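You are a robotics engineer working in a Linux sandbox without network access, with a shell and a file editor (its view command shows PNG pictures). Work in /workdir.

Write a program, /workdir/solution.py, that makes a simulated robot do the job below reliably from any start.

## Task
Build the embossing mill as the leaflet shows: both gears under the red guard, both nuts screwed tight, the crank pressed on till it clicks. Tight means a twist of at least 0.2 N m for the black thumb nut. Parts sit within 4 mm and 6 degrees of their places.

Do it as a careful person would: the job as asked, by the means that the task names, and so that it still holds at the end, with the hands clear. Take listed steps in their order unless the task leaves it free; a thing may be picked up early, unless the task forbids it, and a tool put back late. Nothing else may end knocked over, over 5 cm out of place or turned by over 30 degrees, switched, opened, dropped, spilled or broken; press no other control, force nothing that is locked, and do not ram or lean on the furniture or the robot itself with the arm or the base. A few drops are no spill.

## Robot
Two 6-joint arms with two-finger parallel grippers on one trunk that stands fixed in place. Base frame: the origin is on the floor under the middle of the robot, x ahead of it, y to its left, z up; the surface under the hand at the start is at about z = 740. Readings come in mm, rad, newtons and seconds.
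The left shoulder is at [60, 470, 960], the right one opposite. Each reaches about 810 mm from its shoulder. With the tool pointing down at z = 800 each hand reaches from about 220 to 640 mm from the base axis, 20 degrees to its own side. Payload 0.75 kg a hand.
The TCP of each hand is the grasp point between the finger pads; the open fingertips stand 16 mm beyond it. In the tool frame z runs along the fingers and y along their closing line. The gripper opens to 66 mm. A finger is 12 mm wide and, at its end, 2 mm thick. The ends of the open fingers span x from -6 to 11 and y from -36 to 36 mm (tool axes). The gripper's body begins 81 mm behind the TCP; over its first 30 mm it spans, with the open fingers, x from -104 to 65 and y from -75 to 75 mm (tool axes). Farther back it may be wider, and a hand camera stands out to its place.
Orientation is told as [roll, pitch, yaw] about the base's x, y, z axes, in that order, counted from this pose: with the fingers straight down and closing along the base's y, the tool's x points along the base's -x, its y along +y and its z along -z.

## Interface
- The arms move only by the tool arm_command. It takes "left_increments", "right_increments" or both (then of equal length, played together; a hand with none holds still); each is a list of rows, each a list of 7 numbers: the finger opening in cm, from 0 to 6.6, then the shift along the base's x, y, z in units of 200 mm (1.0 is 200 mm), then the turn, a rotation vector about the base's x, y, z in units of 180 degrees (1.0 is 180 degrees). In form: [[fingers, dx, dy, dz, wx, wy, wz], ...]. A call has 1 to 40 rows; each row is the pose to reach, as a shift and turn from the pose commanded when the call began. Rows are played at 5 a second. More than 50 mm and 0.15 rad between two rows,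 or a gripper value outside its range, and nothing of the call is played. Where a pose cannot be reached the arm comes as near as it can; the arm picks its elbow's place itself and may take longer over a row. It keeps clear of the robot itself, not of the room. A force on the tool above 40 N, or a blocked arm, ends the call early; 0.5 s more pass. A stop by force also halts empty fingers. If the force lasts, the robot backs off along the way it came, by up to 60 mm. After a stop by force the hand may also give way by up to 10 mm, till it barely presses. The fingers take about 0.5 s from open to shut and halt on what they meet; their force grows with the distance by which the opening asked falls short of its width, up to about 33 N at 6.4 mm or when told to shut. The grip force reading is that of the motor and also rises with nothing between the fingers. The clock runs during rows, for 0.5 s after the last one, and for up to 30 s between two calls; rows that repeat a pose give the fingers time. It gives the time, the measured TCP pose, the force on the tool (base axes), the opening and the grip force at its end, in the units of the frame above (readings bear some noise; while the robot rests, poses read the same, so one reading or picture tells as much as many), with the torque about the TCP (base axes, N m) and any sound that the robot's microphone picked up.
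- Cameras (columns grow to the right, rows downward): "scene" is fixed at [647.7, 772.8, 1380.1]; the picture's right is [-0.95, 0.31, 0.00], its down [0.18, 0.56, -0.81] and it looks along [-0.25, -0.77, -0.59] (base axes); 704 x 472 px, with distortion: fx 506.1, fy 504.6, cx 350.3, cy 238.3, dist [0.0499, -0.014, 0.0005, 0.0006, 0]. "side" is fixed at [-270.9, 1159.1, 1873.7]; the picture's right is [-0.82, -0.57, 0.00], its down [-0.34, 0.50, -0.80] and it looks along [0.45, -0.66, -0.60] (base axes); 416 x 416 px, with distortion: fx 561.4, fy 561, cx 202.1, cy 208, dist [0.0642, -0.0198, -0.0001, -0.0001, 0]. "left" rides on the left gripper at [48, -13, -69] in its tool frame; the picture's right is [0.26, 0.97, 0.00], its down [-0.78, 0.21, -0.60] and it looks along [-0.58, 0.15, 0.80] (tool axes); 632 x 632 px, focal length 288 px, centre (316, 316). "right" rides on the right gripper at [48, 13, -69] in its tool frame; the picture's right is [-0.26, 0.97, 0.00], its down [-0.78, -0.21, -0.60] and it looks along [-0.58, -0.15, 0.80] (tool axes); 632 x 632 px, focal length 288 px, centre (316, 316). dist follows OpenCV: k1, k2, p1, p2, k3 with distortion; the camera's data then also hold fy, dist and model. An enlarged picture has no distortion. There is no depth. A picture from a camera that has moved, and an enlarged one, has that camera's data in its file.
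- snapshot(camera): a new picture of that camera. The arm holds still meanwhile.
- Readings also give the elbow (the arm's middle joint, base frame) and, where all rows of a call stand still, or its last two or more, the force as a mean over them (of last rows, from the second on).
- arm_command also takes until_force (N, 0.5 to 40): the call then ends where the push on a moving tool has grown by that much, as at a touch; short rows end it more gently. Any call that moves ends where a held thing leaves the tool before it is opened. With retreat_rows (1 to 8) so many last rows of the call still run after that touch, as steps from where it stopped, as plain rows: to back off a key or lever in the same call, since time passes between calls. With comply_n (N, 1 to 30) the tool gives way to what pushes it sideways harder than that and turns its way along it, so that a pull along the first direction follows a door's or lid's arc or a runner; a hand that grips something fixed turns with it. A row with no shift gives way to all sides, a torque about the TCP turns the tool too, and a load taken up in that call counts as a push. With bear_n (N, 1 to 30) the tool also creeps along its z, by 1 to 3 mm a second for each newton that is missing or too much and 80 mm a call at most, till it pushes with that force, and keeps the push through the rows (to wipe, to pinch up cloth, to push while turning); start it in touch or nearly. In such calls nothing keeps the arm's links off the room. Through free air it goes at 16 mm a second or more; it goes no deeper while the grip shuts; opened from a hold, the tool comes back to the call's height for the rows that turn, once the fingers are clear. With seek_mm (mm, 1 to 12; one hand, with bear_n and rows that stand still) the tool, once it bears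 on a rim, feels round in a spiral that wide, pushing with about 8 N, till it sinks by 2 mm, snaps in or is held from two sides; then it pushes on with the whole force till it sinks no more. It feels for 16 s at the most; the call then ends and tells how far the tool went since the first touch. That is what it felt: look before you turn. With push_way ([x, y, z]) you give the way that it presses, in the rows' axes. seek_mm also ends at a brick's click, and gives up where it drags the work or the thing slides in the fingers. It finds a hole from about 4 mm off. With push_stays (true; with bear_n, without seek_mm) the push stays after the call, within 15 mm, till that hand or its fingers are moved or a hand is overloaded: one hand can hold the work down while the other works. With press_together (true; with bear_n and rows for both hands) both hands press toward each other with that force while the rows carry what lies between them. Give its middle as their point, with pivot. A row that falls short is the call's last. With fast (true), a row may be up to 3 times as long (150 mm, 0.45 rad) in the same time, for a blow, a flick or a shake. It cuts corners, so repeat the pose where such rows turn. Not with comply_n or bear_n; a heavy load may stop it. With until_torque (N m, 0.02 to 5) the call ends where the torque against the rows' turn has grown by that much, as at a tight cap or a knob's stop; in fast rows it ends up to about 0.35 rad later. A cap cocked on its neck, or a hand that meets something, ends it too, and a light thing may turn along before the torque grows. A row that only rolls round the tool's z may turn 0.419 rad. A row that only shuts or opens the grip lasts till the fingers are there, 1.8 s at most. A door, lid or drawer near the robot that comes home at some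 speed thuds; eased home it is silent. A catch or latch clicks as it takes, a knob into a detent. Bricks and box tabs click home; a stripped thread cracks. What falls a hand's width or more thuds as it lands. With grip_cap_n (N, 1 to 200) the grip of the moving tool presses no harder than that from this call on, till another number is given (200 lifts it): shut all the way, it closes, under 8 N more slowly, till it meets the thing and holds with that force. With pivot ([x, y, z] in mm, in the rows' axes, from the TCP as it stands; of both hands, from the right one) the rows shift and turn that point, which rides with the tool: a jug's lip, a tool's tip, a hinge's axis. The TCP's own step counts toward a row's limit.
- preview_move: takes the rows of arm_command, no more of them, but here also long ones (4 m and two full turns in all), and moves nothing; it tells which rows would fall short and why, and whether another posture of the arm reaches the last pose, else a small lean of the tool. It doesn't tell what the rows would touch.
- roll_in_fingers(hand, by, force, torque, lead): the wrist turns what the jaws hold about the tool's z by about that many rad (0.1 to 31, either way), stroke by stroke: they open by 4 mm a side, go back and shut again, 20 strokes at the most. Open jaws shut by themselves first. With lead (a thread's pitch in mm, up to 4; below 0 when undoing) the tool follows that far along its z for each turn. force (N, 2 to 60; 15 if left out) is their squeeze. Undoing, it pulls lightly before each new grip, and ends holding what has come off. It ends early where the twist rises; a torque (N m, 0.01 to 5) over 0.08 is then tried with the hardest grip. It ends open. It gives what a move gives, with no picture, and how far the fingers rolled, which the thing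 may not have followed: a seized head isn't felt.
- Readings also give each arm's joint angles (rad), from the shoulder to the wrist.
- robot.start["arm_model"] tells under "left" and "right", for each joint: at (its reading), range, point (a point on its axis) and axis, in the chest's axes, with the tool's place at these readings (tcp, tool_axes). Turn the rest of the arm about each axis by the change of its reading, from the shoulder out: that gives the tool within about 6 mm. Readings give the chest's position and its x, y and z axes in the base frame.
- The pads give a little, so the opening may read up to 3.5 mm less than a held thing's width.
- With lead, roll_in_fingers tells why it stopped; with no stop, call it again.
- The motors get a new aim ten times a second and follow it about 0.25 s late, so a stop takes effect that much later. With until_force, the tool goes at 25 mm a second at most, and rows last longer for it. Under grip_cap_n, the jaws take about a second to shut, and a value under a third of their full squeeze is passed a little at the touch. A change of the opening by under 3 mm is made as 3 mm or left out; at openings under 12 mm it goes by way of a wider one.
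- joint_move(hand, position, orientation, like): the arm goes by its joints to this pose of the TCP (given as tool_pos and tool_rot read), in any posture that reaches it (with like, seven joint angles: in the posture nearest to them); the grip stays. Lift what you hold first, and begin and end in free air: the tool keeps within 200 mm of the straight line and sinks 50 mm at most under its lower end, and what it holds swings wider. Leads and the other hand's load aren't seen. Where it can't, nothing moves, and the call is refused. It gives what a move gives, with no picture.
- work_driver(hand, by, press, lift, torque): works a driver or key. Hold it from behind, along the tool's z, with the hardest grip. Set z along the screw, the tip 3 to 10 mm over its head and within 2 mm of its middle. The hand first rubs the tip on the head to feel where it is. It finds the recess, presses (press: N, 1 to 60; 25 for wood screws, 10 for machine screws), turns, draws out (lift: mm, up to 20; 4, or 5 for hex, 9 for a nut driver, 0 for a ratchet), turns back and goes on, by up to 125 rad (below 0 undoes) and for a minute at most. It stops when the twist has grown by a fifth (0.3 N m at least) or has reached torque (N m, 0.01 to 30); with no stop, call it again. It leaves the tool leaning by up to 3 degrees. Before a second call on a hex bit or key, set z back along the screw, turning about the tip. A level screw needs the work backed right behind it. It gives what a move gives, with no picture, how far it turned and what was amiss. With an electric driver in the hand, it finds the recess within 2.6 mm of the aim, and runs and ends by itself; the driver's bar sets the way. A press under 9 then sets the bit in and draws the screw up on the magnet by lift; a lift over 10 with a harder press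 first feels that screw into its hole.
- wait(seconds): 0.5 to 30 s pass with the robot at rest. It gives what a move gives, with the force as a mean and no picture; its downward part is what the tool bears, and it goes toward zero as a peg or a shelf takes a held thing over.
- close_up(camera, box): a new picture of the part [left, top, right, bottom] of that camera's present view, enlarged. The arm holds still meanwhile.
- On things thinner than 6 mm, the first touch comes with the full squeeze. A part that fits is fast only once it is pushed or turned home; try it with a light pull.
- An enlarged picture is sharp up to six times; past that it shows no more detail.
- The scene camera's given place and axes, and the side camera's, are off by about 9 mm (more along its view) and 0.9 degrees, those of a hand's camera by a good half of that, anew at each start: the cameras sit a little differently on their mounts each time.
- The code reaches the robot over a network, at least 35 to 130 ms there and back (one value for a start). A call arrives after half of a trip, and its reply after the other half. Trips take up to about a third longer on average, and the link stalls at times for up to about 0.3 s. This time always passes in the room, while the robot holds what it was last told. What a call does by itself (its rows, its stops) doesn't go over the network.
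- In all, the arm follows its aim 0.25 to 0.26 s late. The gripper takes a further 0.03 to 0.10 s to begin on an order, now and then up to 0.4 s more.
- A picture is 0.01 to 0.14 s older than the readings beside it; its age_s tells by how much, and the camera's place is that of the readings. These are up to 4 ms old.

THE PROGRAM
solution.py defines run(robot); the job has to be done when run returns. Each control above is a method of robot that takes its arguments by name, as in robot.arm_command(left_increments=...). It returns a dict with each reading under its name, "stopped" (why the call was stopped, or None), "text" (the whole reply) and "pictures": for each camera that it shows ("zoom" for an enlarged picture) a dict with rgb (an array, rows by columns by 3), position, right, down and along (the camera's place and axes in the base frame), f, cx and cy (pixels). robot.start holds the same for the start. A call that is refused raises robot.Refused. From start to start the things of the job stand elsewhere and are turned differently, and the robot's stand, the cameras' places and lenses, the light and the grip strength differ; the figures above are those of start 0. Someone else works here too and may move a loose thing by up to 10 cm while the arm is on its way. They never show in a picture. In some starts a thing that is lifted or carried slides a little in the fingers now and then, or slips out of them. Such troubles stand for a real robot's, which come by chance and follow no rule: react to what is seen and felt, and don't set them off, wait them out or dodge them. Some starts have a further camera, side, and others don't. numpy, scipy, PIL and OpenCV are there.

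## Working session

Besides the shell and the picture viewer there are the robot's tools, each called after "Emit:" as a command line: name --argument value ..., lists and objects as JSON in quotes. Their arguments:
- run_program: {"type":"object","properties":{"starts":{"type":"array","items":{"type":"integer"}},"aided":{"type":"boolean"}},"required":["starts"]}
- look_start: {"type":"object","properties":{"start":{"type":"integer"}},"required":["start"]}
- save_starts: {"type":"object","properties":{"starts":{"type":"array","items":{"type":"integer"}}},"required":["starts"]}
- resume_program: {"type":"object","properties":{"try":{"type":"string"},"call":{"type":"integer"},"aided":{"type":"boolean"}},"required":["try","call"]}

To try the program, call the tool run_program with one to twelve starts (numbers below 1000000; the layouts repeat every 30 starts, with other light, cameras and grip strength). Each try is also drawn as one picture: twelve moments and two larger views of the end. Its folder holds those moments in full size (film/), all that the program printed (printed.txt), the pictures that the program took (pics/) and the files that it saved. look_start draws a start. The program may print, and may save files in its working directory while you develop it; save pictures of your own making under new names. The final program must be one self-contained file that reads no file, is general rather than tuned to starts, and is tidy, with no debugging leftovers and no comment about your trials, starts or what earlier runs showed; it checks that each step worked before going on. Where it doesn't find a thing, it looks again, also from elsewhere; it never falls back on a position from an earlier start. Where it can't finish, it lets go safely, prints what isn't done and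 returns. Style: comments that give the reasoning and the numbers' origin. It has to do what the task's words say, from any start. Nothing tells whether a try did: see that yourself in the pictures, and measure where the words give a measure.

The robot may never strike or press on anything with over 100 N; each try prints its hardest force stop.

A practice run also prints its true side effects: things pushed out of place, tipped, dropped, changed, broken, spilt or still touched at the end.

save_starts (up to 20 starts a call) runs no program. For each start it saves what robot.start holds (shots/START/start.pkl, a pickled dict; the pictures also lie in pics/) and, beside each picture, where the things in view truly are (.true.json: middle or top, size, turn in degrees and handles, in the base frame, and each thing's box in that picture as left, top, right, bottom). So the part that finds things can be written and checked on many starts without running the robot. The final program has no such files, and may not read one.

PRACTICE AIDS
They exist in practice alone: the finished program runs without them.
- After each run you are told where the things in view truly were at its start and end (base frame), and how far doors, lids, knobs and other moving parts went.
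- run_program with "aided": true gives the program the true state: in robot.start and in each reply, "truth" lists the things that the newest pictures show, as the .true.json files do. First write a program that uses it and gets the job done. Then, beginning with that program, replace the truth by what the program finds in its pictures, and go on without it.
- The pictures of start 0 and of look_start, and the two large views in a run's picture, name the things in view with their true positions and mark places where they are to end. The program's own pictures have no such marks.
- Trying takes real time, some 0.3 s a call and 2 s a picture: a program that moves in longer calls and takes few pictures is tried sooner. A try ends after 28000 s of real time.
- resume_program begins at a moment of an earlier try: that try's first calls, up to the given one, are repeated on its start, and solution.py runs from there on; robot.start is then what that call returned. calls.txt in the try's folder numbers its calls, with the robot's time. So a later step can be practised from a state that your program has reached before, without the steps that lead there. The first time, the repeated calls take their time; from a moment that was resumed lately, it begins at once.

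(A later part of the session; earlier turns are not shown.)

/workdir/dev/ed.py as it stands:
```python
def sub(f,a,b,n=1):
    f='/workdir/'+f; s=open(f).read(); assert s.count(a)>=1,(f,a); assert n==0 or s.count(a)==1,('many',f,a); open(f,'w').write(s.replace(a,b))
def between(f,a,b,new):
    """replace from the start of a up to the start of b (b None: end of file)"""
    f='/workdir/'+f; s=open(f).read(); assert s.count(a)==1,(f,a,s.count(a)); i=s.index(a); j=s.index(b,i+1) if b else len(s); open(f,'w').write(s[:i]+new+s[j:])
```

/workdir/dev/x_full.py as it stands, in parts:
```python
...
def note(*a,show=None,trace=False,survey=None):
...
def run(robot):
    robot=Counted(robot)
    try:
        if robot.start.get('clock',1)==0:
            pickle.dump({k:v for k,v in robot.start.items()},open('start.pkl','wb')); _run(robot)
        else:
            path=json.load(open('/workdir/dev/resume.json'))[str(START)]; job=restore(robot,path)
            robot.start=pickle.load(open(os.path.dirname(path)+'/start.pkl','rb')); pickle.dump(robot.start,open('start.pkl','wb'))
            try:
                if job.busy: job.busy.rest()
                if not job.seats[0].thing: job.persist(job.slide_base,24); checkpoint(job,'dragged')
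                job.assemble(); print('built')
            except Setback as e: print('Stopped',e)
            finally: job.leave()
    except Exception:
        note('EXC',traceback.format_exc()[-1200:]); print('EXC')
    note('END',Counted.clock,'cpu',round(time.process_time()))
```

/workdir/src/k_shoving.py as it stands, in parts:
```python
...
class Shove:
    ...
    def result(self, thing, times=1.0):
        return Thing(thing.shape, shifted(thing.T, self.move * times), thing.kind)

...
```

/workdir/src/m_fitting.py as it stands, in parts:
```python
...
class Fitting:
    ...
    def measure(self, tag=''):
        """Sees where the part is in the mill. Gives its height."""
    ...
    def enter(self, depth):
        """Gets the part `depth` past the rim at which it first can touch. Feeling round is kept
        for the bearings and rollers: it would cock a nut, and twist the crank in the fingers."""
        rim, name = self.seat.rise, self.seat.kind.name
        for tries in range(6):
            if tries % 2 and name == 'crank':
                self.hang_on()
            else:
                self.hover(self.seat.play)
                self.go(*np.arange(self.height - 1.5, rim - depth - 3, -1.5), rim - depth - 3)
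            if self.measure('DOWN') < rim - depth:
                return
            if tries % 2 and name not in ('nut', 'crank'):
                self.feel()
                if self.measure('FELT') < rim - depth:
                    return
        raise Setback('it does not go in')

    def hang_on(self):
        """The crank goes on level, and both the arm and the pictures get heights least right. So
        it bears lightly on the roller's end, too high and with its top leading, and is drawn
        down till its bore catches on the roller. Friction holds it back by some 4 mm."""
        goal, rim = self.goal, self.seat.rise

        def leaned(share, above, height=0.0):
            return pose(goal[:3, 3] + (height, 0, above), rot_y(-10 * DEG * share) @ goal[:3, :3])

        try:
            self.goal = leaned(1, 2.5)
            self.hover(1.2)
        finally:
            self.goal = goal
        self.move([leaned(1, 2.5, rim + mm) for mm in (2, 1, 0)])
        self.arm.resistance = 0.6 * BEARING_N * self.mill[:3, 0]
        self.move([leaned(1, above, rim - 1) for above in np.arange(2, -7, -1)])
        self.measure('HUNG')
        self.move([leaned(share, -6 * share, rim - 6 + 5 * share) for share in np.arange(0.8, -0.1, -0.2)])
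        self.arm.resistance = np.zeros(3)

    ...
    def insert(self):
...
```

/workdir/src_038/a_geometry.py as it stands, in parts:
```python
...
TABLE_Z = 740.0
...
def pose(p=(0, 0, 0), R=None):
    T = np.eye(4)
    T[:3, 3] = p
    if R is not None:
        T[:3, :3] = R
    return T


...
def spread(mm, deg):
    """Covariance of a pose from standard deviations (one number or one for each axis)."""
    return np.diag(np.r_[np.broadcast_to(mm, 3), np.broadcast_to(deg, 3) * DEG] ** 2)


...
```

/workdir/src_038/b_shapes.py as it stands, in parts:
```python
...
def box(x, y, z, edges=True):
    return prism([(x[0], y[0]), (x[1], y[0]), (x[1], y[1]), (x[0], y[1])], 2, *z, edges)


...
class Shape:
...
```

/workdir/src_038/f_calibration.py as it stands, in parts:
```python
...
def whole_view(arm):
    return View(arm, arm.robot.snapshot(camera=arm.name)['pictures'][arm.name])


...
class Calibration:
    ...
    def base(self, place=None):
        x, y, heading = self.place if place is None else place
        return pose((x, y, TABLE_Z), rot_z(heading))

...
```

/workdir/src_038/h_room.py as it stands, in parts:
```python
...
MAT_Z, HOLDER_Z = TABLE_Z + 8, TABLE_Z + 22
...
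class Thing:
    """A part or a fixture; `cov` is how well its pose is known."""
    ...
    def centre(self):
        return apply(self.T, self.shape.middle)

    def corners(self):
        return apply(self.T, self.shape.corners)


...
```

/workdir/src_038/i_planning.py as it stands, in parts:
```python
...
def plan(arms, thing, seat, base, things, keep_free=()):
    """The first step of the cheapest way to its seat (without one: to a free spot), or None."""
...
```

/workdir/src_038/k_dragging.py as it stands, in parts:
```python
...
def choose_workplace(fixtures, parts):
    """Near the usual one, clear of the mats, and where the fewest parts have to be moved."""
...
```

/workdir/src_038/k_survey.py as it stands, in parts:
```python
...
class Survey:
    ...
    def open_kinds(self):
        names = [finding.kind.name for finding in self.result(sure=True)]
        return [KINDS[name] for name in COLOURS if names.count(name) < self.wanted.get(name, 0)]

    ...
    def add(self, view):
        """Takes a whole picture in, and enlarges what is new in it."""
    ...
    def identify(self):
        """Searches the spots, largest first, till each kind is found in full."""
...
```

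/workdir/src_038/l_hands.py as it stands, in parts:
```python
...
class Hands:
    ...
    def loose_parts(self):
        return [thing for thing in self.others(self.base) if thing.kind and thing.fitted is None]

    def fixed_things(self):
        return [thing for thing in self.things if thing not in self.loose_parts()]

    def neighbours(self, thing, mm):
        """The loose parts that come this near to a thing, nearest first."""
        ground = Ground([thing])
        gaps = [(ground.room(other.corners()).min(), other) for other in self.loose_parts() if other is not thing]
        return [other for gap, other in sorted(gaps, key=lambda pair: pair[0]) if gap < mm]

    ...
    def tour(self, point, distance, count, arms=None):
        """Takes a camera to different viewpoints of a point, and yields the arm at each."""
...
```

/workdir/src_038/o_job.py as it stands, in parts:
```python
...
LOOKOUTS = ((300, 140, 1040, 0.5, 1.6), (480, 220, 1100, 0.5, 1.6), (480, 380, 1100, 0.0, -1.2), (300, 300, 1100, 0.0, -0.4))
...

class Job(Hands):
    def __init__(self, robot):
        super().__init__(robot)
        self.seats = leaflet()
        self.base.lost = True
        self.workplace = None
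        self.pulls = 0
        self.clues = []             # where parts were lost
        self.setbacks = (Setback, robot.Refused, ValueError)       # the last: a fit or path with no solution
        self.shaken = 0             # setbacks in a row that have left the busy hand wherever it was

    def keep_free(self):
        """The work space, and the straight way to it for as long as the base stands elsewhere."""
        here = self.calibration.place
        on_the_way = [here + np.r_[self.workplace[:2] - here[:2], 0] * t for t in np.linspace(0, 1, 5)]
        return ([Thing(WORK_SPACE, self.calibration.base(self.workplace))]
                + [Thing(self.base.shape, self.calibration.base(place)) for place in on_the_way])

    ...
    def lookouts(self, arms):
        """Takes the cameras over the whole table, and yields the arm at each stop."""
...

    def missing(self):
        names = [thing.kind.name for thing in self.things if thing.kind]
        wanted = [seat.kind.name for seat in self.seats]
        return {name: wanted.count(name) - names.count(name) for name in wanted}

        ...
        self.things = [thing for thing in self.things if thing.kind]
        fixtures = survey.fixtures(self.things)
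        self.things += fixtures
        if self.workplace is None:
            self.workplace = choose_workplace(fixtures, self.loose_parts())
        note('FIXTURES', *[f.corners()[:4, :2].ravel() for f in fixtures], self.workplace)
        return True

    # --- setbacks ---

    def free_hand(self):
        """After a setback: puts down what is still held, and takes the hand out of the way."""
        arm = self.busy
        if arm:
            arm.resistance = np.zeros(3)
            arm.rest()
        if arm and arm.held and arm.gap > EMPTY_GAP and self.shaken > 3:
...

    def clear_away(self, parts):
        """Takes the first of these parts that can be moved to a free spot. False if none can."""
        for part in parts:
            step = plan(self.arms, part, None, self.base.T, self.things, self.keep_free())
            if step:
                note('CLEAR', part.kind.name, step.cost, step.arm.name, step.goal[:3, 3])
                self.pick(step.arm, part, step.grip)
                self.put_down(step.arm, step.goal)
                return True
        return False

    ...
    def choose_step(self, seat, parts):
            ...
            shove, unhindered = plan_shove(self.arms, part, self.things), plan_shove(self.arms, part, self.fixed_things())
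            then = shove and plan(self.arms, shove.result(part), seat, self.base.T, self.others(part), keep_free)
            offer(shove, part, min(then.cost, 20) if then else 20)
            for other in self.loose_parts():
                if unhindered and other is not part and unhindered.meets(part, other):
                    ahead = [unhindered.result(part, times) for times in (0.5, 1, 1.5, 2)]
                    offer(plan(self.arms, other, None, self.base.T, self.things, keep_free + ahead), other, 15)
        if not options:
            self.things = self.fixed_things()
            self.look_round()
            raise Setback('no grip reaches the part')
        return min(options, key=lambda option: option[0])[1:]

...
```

```bash
cd /workdir; cat src/k_survey.py; cat src/l_hands.py
```

```text
# ----------------------------------------------------------------------------------------
# Finding the parts. Each patch of a fitting colour is enlarged and searched for the part's
# edges, and each pose found is tried on the pictures from the other lookouts.
# ----------------------------------------------------------------------------------------

# In the order of search: what may hide others, or is unmistakable, comes first.
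COLOURS = {'guard': 'red', 'plate': 'green', 'brass': 'gold', 'steel': 'grey', 'table': 'grey', 'crank': 'grey',
           'white': 'light', 'spacer': 'dark', 'nut': 'dark', 'bronze': 'gold'}


class Spot:
    """A patch in a top view, the kinds that it has yet to be searched for, and an enlarged picture."""

    def __init__(self, top, points, kinds, view):
        self.top, self.points, self.kinds, self.view = top, points, kinds, view
        self.untried = list(kinds)


class Finding(Thing):
    def __init__(self, kind, T, cov, odds):
        super().__init__(kind.shape, T, kind, cov)
        self.odds, self.evidence, self.scores = odds, 0.0, []

    def sure(self):
        return sum(score > self.kind.clear + 0.08 for score in self.scores) >= 2


class Survey:
    def __init__(self, known, wanted):
        """`wanted` gives for each name how many such parts are missing from `known`."""
        self.known, self.wanted = [thing for thing in known if thing.kind], wanted
        self.tops, self.spots, self.findings = [], [], []
        self.visited = []           # where puzzle() has sent the camera
        self.leaflet = [thing for thing in known if not thing.kind and thing.shape.high[2] > 100]

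    def open_kinds(self):
        names = [finding.kind.name for finding in self.result(sure=True)]
        return [KINDS[name] for name in COLOURS if names.count(name) < self.wanted.get(name, 0)]

    def explained(self, spot, things):
        return at_cells(morph(spot.top.cover(things + self.leaflet), cv2.MORPH_DILATE, 8), spot.points).mean() > 0.55

    def add(self, view):
        """Takes a whole picture in, and enlarges what is new in it."""
        top, wanted, zooms = TopView(view), self.open_kinds(), []
        self.tops.append(top)
        self.find_leaflet()
        solid = self.known + self.result(sure=True)
        for colour in dict.fromkeys(COLOURS[kind.name] for kind in wanted):
            # A part may also have fallen on the base.
            cover = top.cover(self.leaflet + [thing for thing in solid if colour == 'green' or thing.kind.name != 'base'])
            for patch in patches(top.masks[colour] & ~morph(cover | top.leaflet, cv2.MORPH_DILATE, 10), 110):
                points = GROUND_POINTS[patch]
                length = max(cv2.minAreaRect(points[:, :2].astype(np.float32))[1])
                kinds = [kind for kind in wanted if COLOURS[kind.name] == colour and 0.65 < length / kind.shape.radius < 4.5]
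                if kinds:
                    rim = circle(max(max(kind.shape.radius for kind in kinds) * 1.3, length / 2) + 10, sides=8)
                    rim = points.mean(0) + np.insert(rim, 2, 0, 1)
                    fitting = [zoom for zoom in zooms if zoom.shows(rim) == 1]
                    zooms += [] if fitting else [close_view(view.arm, rim, 5)]
                    self.spots.append(Spot(top, points, kinds, (fitting or zooms)[-1]))
        sure = self.result(sure=True)
        for finding in self.findings:
            if not any(overlap(finding, other) for other in sure):
                self.test(finding, top)

    def test(self, finding, top):
        """Refines a pose by a lookout's best picture of it, and adds up what speaks for it."""
        def shown(view):
            return view.shows(finding.corners()) * (1 + 1e-5 * view.f)

        view = max((spot.view for spot in self.spots if spot.top is top), key=shown, default=None)
        cells = top.cover([finding]) & top.seen
        if view is None or shown(view) < 0.6 or cells.sum() < 20:
            return
        solid = self.known + [other for other in self.result(sure=True) if not overlap(finding, other)]
        # From one lookout to the next, the arm's calibration is off by about 1.5 mm.
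        fit = refine(finding.shape, finding.T, finding.cov + spread(1.5, 0.5), view.camera(), view,
                     screens(view, finding, solid), reach_mm=3.0)
        colour = top.masks[COLOURS[finding.kind.name]][cells].mean()
        if fit.score > max(finding.kind.least, 0.42) and colour > 0.2 and fit.count * finding.shape.step > 3 * finding.shape.radius:
            finding.T, finding.cov = fit.T, fit.cov
            finding.evidence += finding.odds * evidence(finding.shape, fit) * (1 - top.bare[cells].mean()) ** 2
            finding.scores.append(fit.score)

    def examine(self, spot, kind):
        at = spot.points.mean(0) - 4 * UP
        deck = at + (spot.top.eye - at) * (TABLE_Z + DECK_Z - at[2]) / (spot.top.eye[2] - at[2])
        if at_cells(ground_mask(thing.corners() for thing in self.known if thing.kind.name == 'base'), deck):
            at = deck
        blockers = screens(spot.view, Thing(kind.shape, pose(at - kind.shape.middle)), self.known + self.result(sure=True))
        reach = max(8 + 0.5 * kind.shape.radius, np.ptp(spot.points, axis=0).max() / 2 - kind.shape.radius / 2)
        for odds, T, cov in find(kind, spot.view, at, reach, blockers):
            finding = Finding(kind, gear_first(T, spot.view) if kind.name in ('steel', 'brass') else T, cov, odds)
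            for top in sorted(self.tops, key=lambda top: top is not spot.top):
                self.test(finding, top)
            if max(finding.scores, default=0) > kind.clear:
                self.findings.append(finding)

    def identify(self):
        """Searches the spots, largest first, till each kind is found in full."""
        for kind in self.open_kinds():
            for spot in sorted((spot for spot in self.spots if kind in spot.untried), key=lambda spot: -len(spot.points)):
                if kind in self.open_kinds() and not self.explained(spot, self.result(sure=True)):
                    spot.untried.remove(kind)
                    self.examine(spot, kind)
                    for other in self.spots:
                        other.view.forget()

    def result(self, sure=False):
        """The best findings, no two in one place and no more of a kind than are missing."""
        chosen = []
        for finding in sorted(self.findings, key=lambda finding: -finding.evidence):
            if (sum(other.kind is finding.kind for other in chosen) < self.wanted[finding.kind.name]
                    and not any(overlap(finding, other) for other in chosen + self.known)):
                chosen.append(finding)
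        return [finding for finding in chosen if finding.sure() or not sure]

    def puzzle(self):
        """The point that most deserves a closer look, or None."""
        found, wanted = self.result(), self.open_kinds()
        spots = [spot for spot in self.spots if set(spot.kinds) & set(wanted) and not self.explained(spot, found)]
        points = ([finding.centre() for finding in found if not finding.sure()]
                  + [spot.points.mean(0) for spot in sorted(spots, key=lambda spot: -len(spot.points))])
        for point in points:
            if all(norm(point - other) > 50 for other in self.visited):
                self.visited.append(point)
                return tuple(point)
        return None

    def votes(self, colour, things=()):
        return sum(1.0 * (top.masks[colour] & ~top.cover(things) & ~top.leaflet) for top in self.tops)

    def find_leaflet(self):
        """It is a card that leans back by 32 degrees; only its foot shows where it truly is."""
        sheets = patches(sum(1.0 * top.leaflet for top in self.tops) > self.votes('wood'), 2500)
        if sheets:
            sheet = max(sheets, key=np.sum)
            nearest = np.where(sheet, GROUND_POINTS[..., 0], np.inf).min(0)
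            foot = sheet & (abs(GROUND_POINTS[..., 0] - np.median(nearest[nearest < np.inf]) - 8) < 16)
            self.leaflet = [slab(foot, TABLE_Z + 260, np.tan(30 * DEG))]

    def fixtures(self, things):
        """Boxes round the mats, the wooden holder and the leaflet."""
        mat, wood = self.votes('mat', things), self.votes('wood', things)
        mats = [slab(patch, MAT_Z) for patch in patches(morph(mat > wood, cv2.MORPH_OPEN, 14), 9000)]
        inside = morph(ground_mask(thing.corners() for thing in mats), cv2.MORPH_ERODE, 10)
        holders = [slab(patch, HOLDER_Z) for patch in patches(morph(inside & (wood > mat), cv2.MORPH_OPEN, 14), 1500)]
        return mats + holders + self.leaflet


def overlap(a, b):
    """Whether two things would take up the same room."""
    small, large = sorted((a, b), key=lambda thing: thing.shape.radius)
    if norm(a.centre() - b.centre()) > a.shape.radius + b.shape.radius:
        return False
    return (large.shape.distance(apply(inv(large.T) @ small.T, small.shape.skin)) < 1.5).mean() > 0.2
# ----------------------------------------------------------------------------------------
# Getting about, looking, picking up and putting down.
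# ----------------------------------------------------------------------------------------

EMPTY_GAP = 4.0     # shut fingers read less than this; the thinnest grip reads 6


class Hands:
    def __init__(self, robot):
        self.robot = robot
        self.arms = [Arm(robot, 'left'), Arm(robot, 'right')]
        self.calibration = Calibration(self.arms)
        self.base = Thing(SHAPES['base'], self.calibration.base(), KINDS['base'])
        self.things = []
        self.busy = None            # the arm that is not parked
        self.stalled = []           # steps in which pulls of the base were stopped of late
        self.chance = np.random.default_rng(1)

    def others(self, thing):
        return [other for other in self.things if other is not thing]

    def loose_parts(self):
        return [thing for thing in self.others(self.base) if thing.kind and thing.fitted is None]

    def fixed_things(self):
        return [thing for thing in self.things if thing not in self.loose_parts()]

    def neighbours(self, thing, mm):
        """The loose parts that come this near to a thing, nearest first."""
        ground = Ground([thing])
        gaps = [(ground.room(other.corners()).min(), other) for other in self.loose_parts() if other is not thing]
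        return [other for gap, other in sorted(gaps, key=lambda pair: pair[0]) if gap < mm]

    def hindrances(self, part):
        """The loose parts that are in the way of the grip that would be best without them."""
        loose, fixed = [other for other in self.loose_parts() if other is not part], self.fixed_things()
        costs = np.min([pick_costs(arm, part, fixed) for arm in self.arms], 0)
        T, width = grounded(part, fixed) @ part.kind.grips[costs.argmin()], part.kind.widths[costs.argmin()]
        return [other for other in loose if costs.min() < np.inf and best_opening(T, width, [other]) > best_opening(T, width, [])]

    def parking(self, arm):
        """High over its own side, out of the other arm's way."""
        return arm.inverse(pose((330, -400 * arm.sign, 1080), DOWN))

    def park(self):
        if self.busy:
            if self.busy.adrift:
                self.busy.rest()
            self.busy.swing(route(self.busy, self.parking(self.busy), self.things), fast=not self.busy.held)
            self.busy = None

    def travel(self, arm, T):
        if self.busy is not arm:
            self.park()
            arm.jump(self.parking(arm))     # a stop of either hand resets both commands
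        if arm.adrift:
            arm.rest()
        self.busy = arm
        goal = arm.solve(T)
        if np.isnan(goal).any():
            raise Setback('it is out of reach')
        stopped = arm.swing(route(arm, goal, self.things), fast=not arm.held)
        note('travel', change(arm.tool(), T)[:3], (arm.q - goal) * 1000, stopped or '')
        if stopped or abs(arm.q - goal).max() > 0.1:
            raise Setback('the arm was stopped on its way')
        arm.retrim(goal)

    # --- looking ---

    def viewpoint(self, point, distance, arms, earlier):
        """(arm, tool pose) for looking at a point, unlike the `earlier` poses. None if there is none."""
        options = []
        for arm in arms:
            heading = np.arctan2(*(point - arm.shoulder)[1::-1])
            for tilt, side, roll, far in itertools.product((0, 0.25, 0.5, 0.75), (-0.8, 0, 0.8), (-1.5, 0, 1.5), (1, 1.3, 1.7)):
                R = rot_z(heading + side) @ rot_y(-tilt) @ rot_z(roll) @ DOWN
                # Seen nearly along the tool's axis, a thing shows clear of the fingers.
                way = R @ unit((-0.1, 0, 1))
                T = pose(point - way * distance * far - R @ arm.mount[:3, 3], R)
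                cost = 3 * (far - 1) + 3 * abs(np.arccos(-way[2]) - 0.5) + 0.3 * abs(roll) + 0.5 * (arm is not self.busy)
                cost += sum(15 * max(R[:, 2] @ E[:3, 2] - 0.85, 0) + 2 * np.exp((R * E[:3, :3]).sum() - 3) for E in earlier)
                options.append((cost + 0.3 * self.chance.random() + 0.5 * strain(arm, T[None])[0], arm, T))
        for cost, arm, T in sorted(options, key=lambda option: option[0]):
            eye = apply(T, arm.mount[:3, 3])
            sight = np.linspace(eye, point + 60 * unit(eye - point), 30)
            if (cost < np.inf and hand_clearance(T, FULL_GAP, self.things) > 15
                    and clearance(sight, np.zeros(30), self.things) > 6):
                return arm, T
        return None

    def tour(self, point, distance, count, arms=None):
        """Takes a camera to different viewpoints of a point, and yields the arm at each."""
        earlier = []
        for _ in range(count):
            choice = self.viewpoint(point, distance, arms or self.arms, earlier)
            if choice:
                arm, T = choice
                earlier.append(T)
                arm.opening = FULL_GAP
                self.travel(arm, T)
                yield arm

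    def in_the_way(self, view, thing):
        if view.arm.held:
            view.arm.held.T = view.arm.tool(view.q) @ view.arm.hold
        return screens(view, thing, self.things)

    def place_mill(self):
        self.base.T = self.calibration.base()
        for thing in self.things:
            if thing.fitted is not None:
                thing.T = self.base.T @ thing.fitted

    def see_base(self, arm, least=0.42):
        view = close_view(arm, self.base.corners(), 20)
        fit = self.calibration.fit_base(view, self.in_the_way(view, self.base))
        note('base', round(fit.score, 2), fit.count, show=(view, self.base.shape, fit.T))
        if fit.score < least or fit.count < 40:
            return False
        surprise = self.calibration.surprise(view, fit)
        if surprise > 35:       # the base has moved, unless the fit is a poor one
            note('   SURPRISE', surprise, fit.score)
            if fit.score < 0.53:
                return False
            self.calibration.loosen(15, 8)
        self.calibration.learn(view, fit)
        self.place_mill()
        return True

    def check_base(self, arm):
        if not self.see_base(arm):
            self.base.lost = True
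            raise Setback('the base is not where it was')

    def sight(self, arm, thing, slide):
        """The best fit of a thing within `slide` mm of where it was."""
        view = close_view(arm, thing.corners(), slide + 8)
        cov = thing.cov + spread(0.4 * slide, 0.5 * slide)
        blockers = self.in_the_way(view, thing)
        fit = refine(thing.shape, thing.T, cov, view.camera(), view, blockers, slide)
        fit = other_way_up(thing, fit, view.camera(), view, blockers) or fit
        note('see', thing.kind.name, round(fit.score, 2), fit.count, change(thing.T, fit.T)[:3], change(thing.T, fit.T)[3:] / DEG, fit.T[:3, 3],
             show=(view, thing.shape, inv(view.camera()) @ fit.T))
        return fit

    def see(self, arm, thing, slide, least=None):
        """Looks at a thing that should be about where it was. Gives how far off it is, or None."""
        fit = self.sight(arm, thing, slide)
        if fit.score < (least or thing.kind.least) or fit.count * thing.shape.step < 2.5 * thing.shape.radius:
            return None
        moved = thing.kind.apart(thing.T, fit.T)
        thing.T, thing.cov = fit.T, fit.cov
        return moved

    def see_held(self, arm, view=None):
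        """Measures how the part sits in the fingers. It is sought ever farther from where it sat
        till it shows about as well as it did before. False if it isn't seen."""
        thing = arm.held
        if arm.gap < EMPTY_GAP:
            raise Setback('it slipped out of the fingers')
        view = view or close_view(arm, apply(arm.tool() @ arm.hold, thing.shape.corners), 12)
        # Between the fingers it can slide and swing, but hardly go sideways.
        pinch = carry(arm.hold[:3, 3] - (TIP_X, 0, TIP_Z - 2))
        best, blockers = None, self.in_the_way(view, thing)
        for slide, doubt, margin in ((0, 1, 0.0), (3, 1, 0.03), (10, 3, 0.08)):
            cov = pinch @ spread((2 * doubt, 0.4, 2 * doubt), (1.5, 5 * doubt, 1.5)) @ pinch.T
            fit = refine(thing.shape, arm.hold, cov, arm.mount, view, blockers, slide)
            # A jump has to fit clearly better, and not just by showing fewer edges.
            if not best or (fit.score > best.score + margin and (
                    best.score < thing.kind.least or fit.score * fit.count > (1 + 2 * margin) * best.score * best.count)):
                best = fit
            if best.score > max(thing.kind.least + 0.05, arm.hold_score - 0.1):
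                break
        note('held', round(best.score, 2), slide, change(arm.hold, best.T)[:3], change(arm.hold, best.T)[3:] / DEG, arm.gap,
             show=(view, thing.shape, inv(arm.mount) @ best.T))
        other = other_way_up(thing, best, arm.mount, view, blockers)
        if other:
            arm.hold, arm.hold_score, thing.origin = other.T, other.score, thing.origin @ thing.kind.flip
            raise Setback('it is the other way up')
        if best.score < thing.kind.least:
            return False
        arm.hold, arm.hold_score = best.T, best.score
        return True

    # --- gripping ---

    def approach(self, arm, thing, g):
        """Brings the open hand to a little before the grip."""
        others = self.others(thing)
        T = grounded(thing, others) @ thing.kind.grips[g]
        arm.opening = best_opening(T, thing.kind.widths[g], others)[1]
        for back in (75, 50, BACK_OFF):
            start = backed(T, back)
            if np.isfinite(strain(arm, start[None])[0]) and all(
                    hand_clearance(backed(T, b), arm.opening, others) > 3 for b in np.arange(back, BACK_OFF, -15)):
                break
        self.travel(arm, start)

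    def check_place(self, arm, thing, slide, limit):
        moved = self.see(arm, thing, slide)
        thing.lost = moved is None
        if thing.lost or moved > limit:
            raise Setback('it is not where it was')

    def close_on(self, arm, thing, g):
        width = thing.kind.widths[g]
        arm.settle(thing.T @ thing.kind.grips[g], 2.5)
        arm.grip(0)
        note('gap', arm.gap, width)
        if not width - 4.5 < arm.gap < width + 3.5:
            raise Setback('the fingers did not close on it')

    def pick(self, arm, thing, g):
        G, others = thing.kind.grips[g], self.others(thing)
        thing.failed.append((thing.T @ G)[:3, :3])      # till it has been let go where it should
        self.approach(arm, thing, g)
        self.check_place(arm, thing, 8, 18)
        for other in self.neighbours(thing, 35):
            self.see(arm, other, 5, other.kind.clear)
        cost, arm.opening = best_opening(grounded(thing, others) @ G, thing.kind.widths[g], others)
        if cost == np.inf or strain(arm, (thing.T @ G)[None])[0] == np.inf:
            raise Setback('there is no room for the fingers')
        arm.follow(arm.line(backed(thing.T @ G, 16)))
        self.check_place(arm, thing, 3, 6)
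        self.close_on(arm, thing, g)
        # Shutting centres the part and squares it to the fingers; the rest of the miss stays.
        miss = change(inv(G), inv(arm.tool()) @ thing.T)
        arm.held, arm.hold, arm.hold_score = thing, nudge(inv(G), miss * (1, 0, 1, 0, 1, 0)), 0.9
        thing.origin = thing.T
        in_mill = Ground([self.base]).room(thing.centre()) == 0
        lift = max(40, in_mill * (TABLE_Z + STUD_TOP + 10 - thing.corners()[:, 2].min()))
        arm.follow(arm.line(shifted(arm.tool(), UP * lift)))
        if not self.see_held(arm):
            raise Setback('it does not show in the fingers')

    def withdraw(self, arm, mm=45.0):
        """Draws the open hand back along its fingers, or as much of that as it can."""
        for way in (backed(arm.tool(), mm), shifted(arm.tool(), UP * mm)):
            path = arm.line(way)
            if (path[:, 2] > 0.35).all():
                return arm.follow(path, hold=0)
        return arm.swing([raised(arm.q, mm / 500)])

    def let_go(self, arm, spare=7.0):
        thing, arm.held = arm.held, None
        thing.T, thing.cov = arm.tool() @ arm.hold, spread(2, 4)
        arm.grip(min(arm.gap + spare, FULL_GAP))

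    def put_down(self, arm, place):
        thing = arm.held
        self.travel(arm, shifted(place, UP * 35) @ inv(arm.hold))
        self.see_held(arm)
        arm.follow(arm.line(shifted(place, UP * 8) @ inv(arm.hold)), hold=0)
        arm.follow(arm.line(shifted(place, -UP * 1.5) @ inv(arm.hold), 3.0))
        self.let_go(arm, 10)
        self.withdraw(arm)
        thing.failed = []
        self.check_place(arm, thing, 5, np.inf)

    def set_aside(self, arm, keep_free):
        """Puts down what the hand holds: on a free spot if that suits the grip, else where it was."""
        thing, others = arm.held, self.others(arm.held)
        places = lying_places(thing.kind, free_spots(self.arms, others + keep_free, thing.shape.radius))
        tools = np.reshape(places, (-1, 4, 4)) @ inv(arm.hold)
        costs = lifting(arm, tools)
        fitting = (places[k] for k in np.argsort(costs) if costs[k] < np.inf and hand_clearance(tools[k], arm.gap + 10, others) > 0)
        self.put_down(arm, next(fitting, thing.origin))

    def set_down(self, arm):
        """Lowers what the hand holds right where it is, for when there is no way to a better place."""
        path = arm.line(shifted(arm.tool(), UP * (TABLE_Z - arm.tool()[2, 3])), 3.0)
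        least = min(arm_clearance(arm, arm.q, self.things) - 1.5, -1)
        arm.follow(np.array([arm.q, *itertools.takewhile(lambda q: arm_clearance(arm, q, self.things) > least, path)]))
        arm.held.lost = True
        self.let_go(arm)
        self.withdraw(arm)

    def find_again(self, thing, slide):
        """Looks at a thing from a good viewpoint, or from two if need be."""
        thing.lost = all(self.see(arm, thing, slide) is None for arm in self.tour(thing.centre(), 240, 2))
        if thing.lost:
            raise Setback('it is not where it was')

    def shove(self, thing, shove):
        arm, before = shove.arm, thing.centre()
        self.find_again(thing, 8)
        if norm(thing.centre() - before) > 8:
            return
        start = shifted(shove.start, thing.centre() - before)
        self.travel(arm, shifted(start, UP * 45))
        arm.grip(0)
        arm.settle(shifted(start, UP * 6), 3)
        arm.resistance = UP * SHOVE_N
        arm.follow(arm.line(start, 3.0))
        note('pressed', change(start, arm.tool())[:3], arm.force)
        way, length = unit(shove.move), norm(shove.move)
        arm.resistance = SHOVE_N * (UP - 0.4 * way)
        # Fingers that have slid off the part would drag the mat along, so it is watched. They
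        # hide most of it, and it may turn under them.
        tips = apply(arm.tool(), (TIP_X, 0, TIP_Z))
        spot, stages = apply(inv(thing.T), tips), [0, *np.arange(15, length - 10, 35), length]
        for first, last in zip(stages, stages[1:]):
            stopped = arm.follow(arm.line(shifted(start, way * last), 4.0, shifted(start, way * first)))
            now = apply(arm.tool(), (TIP_X, 0, TIP_Z))
            thing.T, thing.cov = shifted(thing.T, (now - apply(thing.T, spot)) * (1, 1, 0)), spread((3, 3, 2), (3, 3, 6))
            fit = self.sight(arm, thing, 15)
            thing.T = fit.T if fit.score > thing.kind.least else thing.T
            behind = (now - apply(thing.T, spot))[:2] @ way[:2] > 9 or (fit.count > 25 and fit.score < thing.kind.least - 0.1)
            note('shoved', way * last, now - tips, arm.force, now - apply(thing.T, spot), behind)
            if stopped or behind or now[2] < tips[2] - 7:
                thing.balked += [way] if first < 20 else []
                break
        arm.resistance = np.zeros(3)
        arm.follow(arm.line(shifted(arm.tool(), UP * 45)))
        thing.cov = spread((5, 5, 2), (3, 3, 8))
        self.find_again(thing, 15)

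    # --- sliding the base ---

    def pull(self, pin, step, count):
        """Makes one pull, or as much of it as a hand can follow. False if none can begin it."""
        kind, others = self.base.kind, self.others(self.base)
        near = np.flatnonzero(abs(apply_each(kind.grips, (TIP_X, 0, TIP_Z))[:, 0] - pin[0]) < 5)
        pins = apply_each(kind.grips[near], (TIP_X, 0, TIP_Z))[:, :2]
        places = [np.tile(self.calibration.place, (len(near), 1))]
        for _ in range(count):
            places.append(dragged(places[-1], pins, step))
        tools = np.array([[self.calibration.base(p) for p in row] for row in places]) @ kind.grips[near]
        options = []
        for arm in self.arms:
            costs = strain(arm, tools) + 2 * (1.3 - np.nan_to_num(arm.solve(tools)[..., 2])).clip(0, None)
            costs[0] += strain(arm, lifted(tools[0], -50 * tools[0, :, :3, 2]))
            costs[1:][abs(np.diff(arm.solve(tools)[..., 5], axis=0)) > 1] = np.inf
            costs = np.maximum.accumulate(costs)
            # Pushing away from the shoulder meets the most friction in the joints.
            costs += max(unit(step) @ unit(tools[0, 0, :2, 3] - arm.shoulder[:2]), 0) + 0.4 * arm.stalls
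            for k, n in enumerate(np.isfinite(costs).sum(0) - 1):
                if n >= min(count, 3):
                    options.append((costs[n, k] + kind.costs[near[k]] + 0.4 * (count - n), arm, k, n))
        for _, arm, k, n in sorted(options, key=lambda option: option[0]):
            if min(hand_clearance(T, 60, others) for T in tools[:n + 1:2, k]) > 4:
                break
        else:
            return False
        g = near[k]
        note('pull', arm.name, pin, step, count, n, kind.widths[g], np.arccos(-tools[0, k, 2, 2]) / DEG)
        arm.opening = min(kind.widths[g] + 16, FULL_GAP)
        start = next(T for T in (backed(tools[0, k], mm) for mm in (85, 70, 50)) if np.isfinite(strain(arm, T[None])[0]))
        self.travel(arm, start)
        self.check_base(arm)
        arm.follow(arm.line(backed(self.base.T @ kind.grips[g], 10)), hold=0)
        self.close_on(arm, self.base, g)
        for first in range(0, n, 5):
            places = [self.calibration.place]
            for _ in range(int(min(5, n - first) * norm(step) / DRAG_ROW_MM)):
                places.append(dragged(places[-1], pins[k], unit(step) * DRAG_ROW_MM))
            path = arm.solve(np.array([self.calibration.base(p) for p in places[1:]]) @ kind.grips[g])
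            if np.isnan(path).any() or abs(path[:, 5] - arm.q[5]).max() > 1:
                break
            # On the way out the shoulder's friction reads as an upward force, which lifting cancels.
            lift = 5 + 4 * unit(step) @ unit(arm.tool()[:2, 3] - arm.shoulder[:2])
            arm.resistance = -np.r_[DRAG_N * unit(step), lift]
            stopped = arm.follow(path, hold=1, ease=4)
            T = arm.tool() @ inv(kind.grips[g])
            note('  pulled', change(arm.tool(), arm.tool(path[-1]))[:3], arm.force, arm.gap, places[-1] * (1, 1, 1 / DEG), stopped or '')
            self.calibration.place = np.r_[T[:2, 3], places[-1][2] + wrap(np.arctan2(T[1, 0], T[0, 0]) - places[-1][2])]
            self.calibration.loosen(*((10, 8) if stopped else (4, 4)))
            self.place_mill()
            arm.stalls += bool(stopped)
            self.stalled = self.stalled + [step] if stopped else self.stalled[1:]
            if not self.see_base(arm) or stopped or arm.gap < kind.widths[g] - 4:
                break
            note('    crept', change(arm.tool(), self.base.T @ kind.grips[g])[:3])
            if norm(change(arm.tool(), self.base.T @ kind.grips[g])[:3]) > 6:       # the fingers creep off the post
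                break
        arm.resistance = np.zeros(3)
        arm.follow([arm.q], hold=0)
        arm.grip(min(kind.widths[g] + 16, FULL_GAP))
        self.withdraw(arm, 80)
        self.calibration.loosen(2, 2)
        self.check_base(arm)
        return True
```

```bash
cd /workdir; cat > /tmp/e.py <<'EOF'
import sys; sys.path.insert(0,'/workdir/dev')
from ed import *
between('src/o_job.py','    def missing(self):','    # --- setbacks ---','''    def survey(self, known, clues=(), least=0):
        """Looks for the parts that are not among the `known`: at the clues, all over the table,
        and then closely at whatever is still in doubt. It makes `least` stops in any case."""
        names, wanted = [thing.kind.name for thing in known if thing.kind], [seat.kind.name for seat in self.seats]
        survey = Survey(known, {name: wanted.count(name) - names.count(name) for name in wanted})
        stops = [self.tour(np.r_[clue[:2], MAT_Z], 260, 3) for clue in clues]
        stops.append(self.lookouts(sorted(self.arms, key=lambda arm: arm is not self.busy)))
        stops.append(arm for point in itertools.islice(iter(survey.puzzle, None), 5) for arm in self.tour(np.array(point), 230, 2))
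        for arm in itertools.chain(*stops):
            survey.add(whole_view(arm))
            if len(survey.tops) > 1:
                survey.identify()
            note('SURVEY', len(survey.spots), len(survey.findings), [kind.name for kind in survey.open_kinds()], survey=survey)
            if not survey.open_kinds() and len(survey.tops) >= least:
                break
        note('FOUND', *[f'\\n      {f.kind.name} {f.centre()} up {f.T[2, :3] * 10} {np.array(f.scores) * 100}' for f in survey.result()])
        self.things = known + [Thing(found.shape, found.T, found.kind, found.cov + spread(1.5, 0.5)) for found in survey.result()]
        return survey

    def look_round(self):
        """Maps the whole table anew: the loose parts, and the mats and the leaflet, which can shift as well."""
        survey = self.survey(self.fixed_things(), least=2 * len(LOOKOUTS))
        self.things = [thing for thing in self.things if thing.kind]
        fixtures = survey.fixtures(self.things)
        self.things += fixtures
        if self.workplace is None:
            self.workplace = choose_workplace(fixtures, self.loose_parts())
        note('FIXTURES', *[f.corners()[:4, :2].ravel() for f in fixtures], self.workplace)
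        return survey

    def search(self):
        """Looks for the parts whose place isn't known. If one stays in doubt, another may have
        been moved onto it: then all are looked for anew, and the place where it was is cleared."""
        clues, self.clues = self.clues, []
        if self.survey(self.things, clues).open_kinds():
            doubtful = self.look_round().open_kinds()
            places = [Thing(HIDING_PLACE, pose(np.r_[clue[:2], TABLE_Z])) for clue in clues if doubtful]
            self.clear_away([part for place in places for part in self.neighbours(place, 5) if part.kind not in doubtful], places)

''')
sub('src/o_job.py','''    def clear_away(self, parts):
        """Takes the first of these parts that can be moved to a free spot. False if none can."""
        for part in parts:
            step = plan(self.arms, part, None, self.base.T, self.things, self.keep_free())''','''    def clear_away(self, parts, places=()):
        """Takes the first of these parts that can be moved to a free spot, away from the mill and
        from the `places`. False if none can."""
        for part in parts:
            step = plan(self.arms, part, None, self.base.T, self.things, self.keep_free() + list(places))''')
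sub('src/o_job.py','''            self.things = self.fixed_things()
            self.look_round()
''','''            self.look_round()
''')
sub('src/o_job.py','''

class Job(Hands):''','''# A part can only be hidden by one that comes this near to its middle.
HIDING_PLACE = Shape([box((-20, 20), (-20, 20), (0, 8))], (), 20.0)


class Job(Hands):''')
sub('src/m_fitting.py',"if tries % 2 and name == 'crank':","if name == 'crank':")
sub('src/m_fitting.py',"        self.measure('HUNG')\n","")
EOF
cat dev/ed.py; python3 /tmp/e.py; sed -n 1,16p src/o_job.py; grep -n "class Ground" -A28 src/*.py | head -60; python3 dev/build.py dev/x_full.py; python3 dev/lint.py
```

```text
def sub(f,a,b,n=1):
    f='/workdir/'+f; s=open(f).read(); assert s.count(a)>=1,(f,a); assert n==0 or s.count(a)==1,('many',f,a); open(f,'w').write(s.replace(a,b))
def between(f,a,b,new):
    """replace from the start of a up to the start of b (b None: end of file)"""
    f='/workdir/'+f; s=open(f).read(); assert s.count(a)==1,(f,a,s.count(a)); i=s.index(a); j=s.index(b,i+1) if b else len(s); open(f,'w').write(s[:i]+new+s[j:])
# ----------------------------------------------------------------------------------------
# The job: look round, slide the base into reach, then follow the leaflet step by step.
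# ----------------------------------------------------------------------------------------

# For the left hand, mirrored for the right: x, y, z, the lean outward and the turn. Between
# them they show each point of that side of the table twice, clear of the fingers.
LOOKOUTS = ((300, 140, 1040, 0.5, 1.6), (480, 220, 1100, 0.5, 1.6), (480, 380, 1100, 0.0, -1.2), (300, 300, 1100, 0.0, -0.4))
# What is kept free round the mill, in its frame: room for the hands, and more at the crank's end.
WORK_SPACE = Shape([box((-110, 150), (-100, 100), (0, 8))], (), 20.0)
# A part can only be hidden by one that comes this near to its middle.
HIDING_PLACE = Shape([box((-20, 20), (-20, 20), (0, 8))], (), 20.0)


class Job(Hands):
    def __init__(self, robot):
        super().__init__(robot)
src/h_room.py:146:class Ground:
src/h_room.py-147-    """How far each point of the table is from the nearest of these things."""
src/h_room.py-148-
src/h_room.py-149-    def __init__(self, things):
src/h_room.py-150-        free = ~ground_mask(thing.corners() for thing in things)
src/h_room.py-151-        self.distances = cv2.distanceTransform(free.astype(np.uint8), cv2.DIST_L2, 5).clip(0, 1000) * CELL
src/h_room.py-152-
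src/h_room.py-153-    def room(self, points):
src/h_room.py-154-        return at_cells(self.distances, points)
undefined set()
unknown attrs {'append'}
unused {'SURVEYS'} {'persistent_id', 'persistent_load'}
```

```bash
cd /workdir; cp -r src src_041; rm -rf runs/03[0-7]_*/pics runs/039*/pics runs/040*/pics; du -sh runs; free -m
```

```text
5.1G	runs
               total        used        free      shared  buff/cache   available
Mem:            3984         340        3669          13         198        3644
Swap:              0           0           0
```

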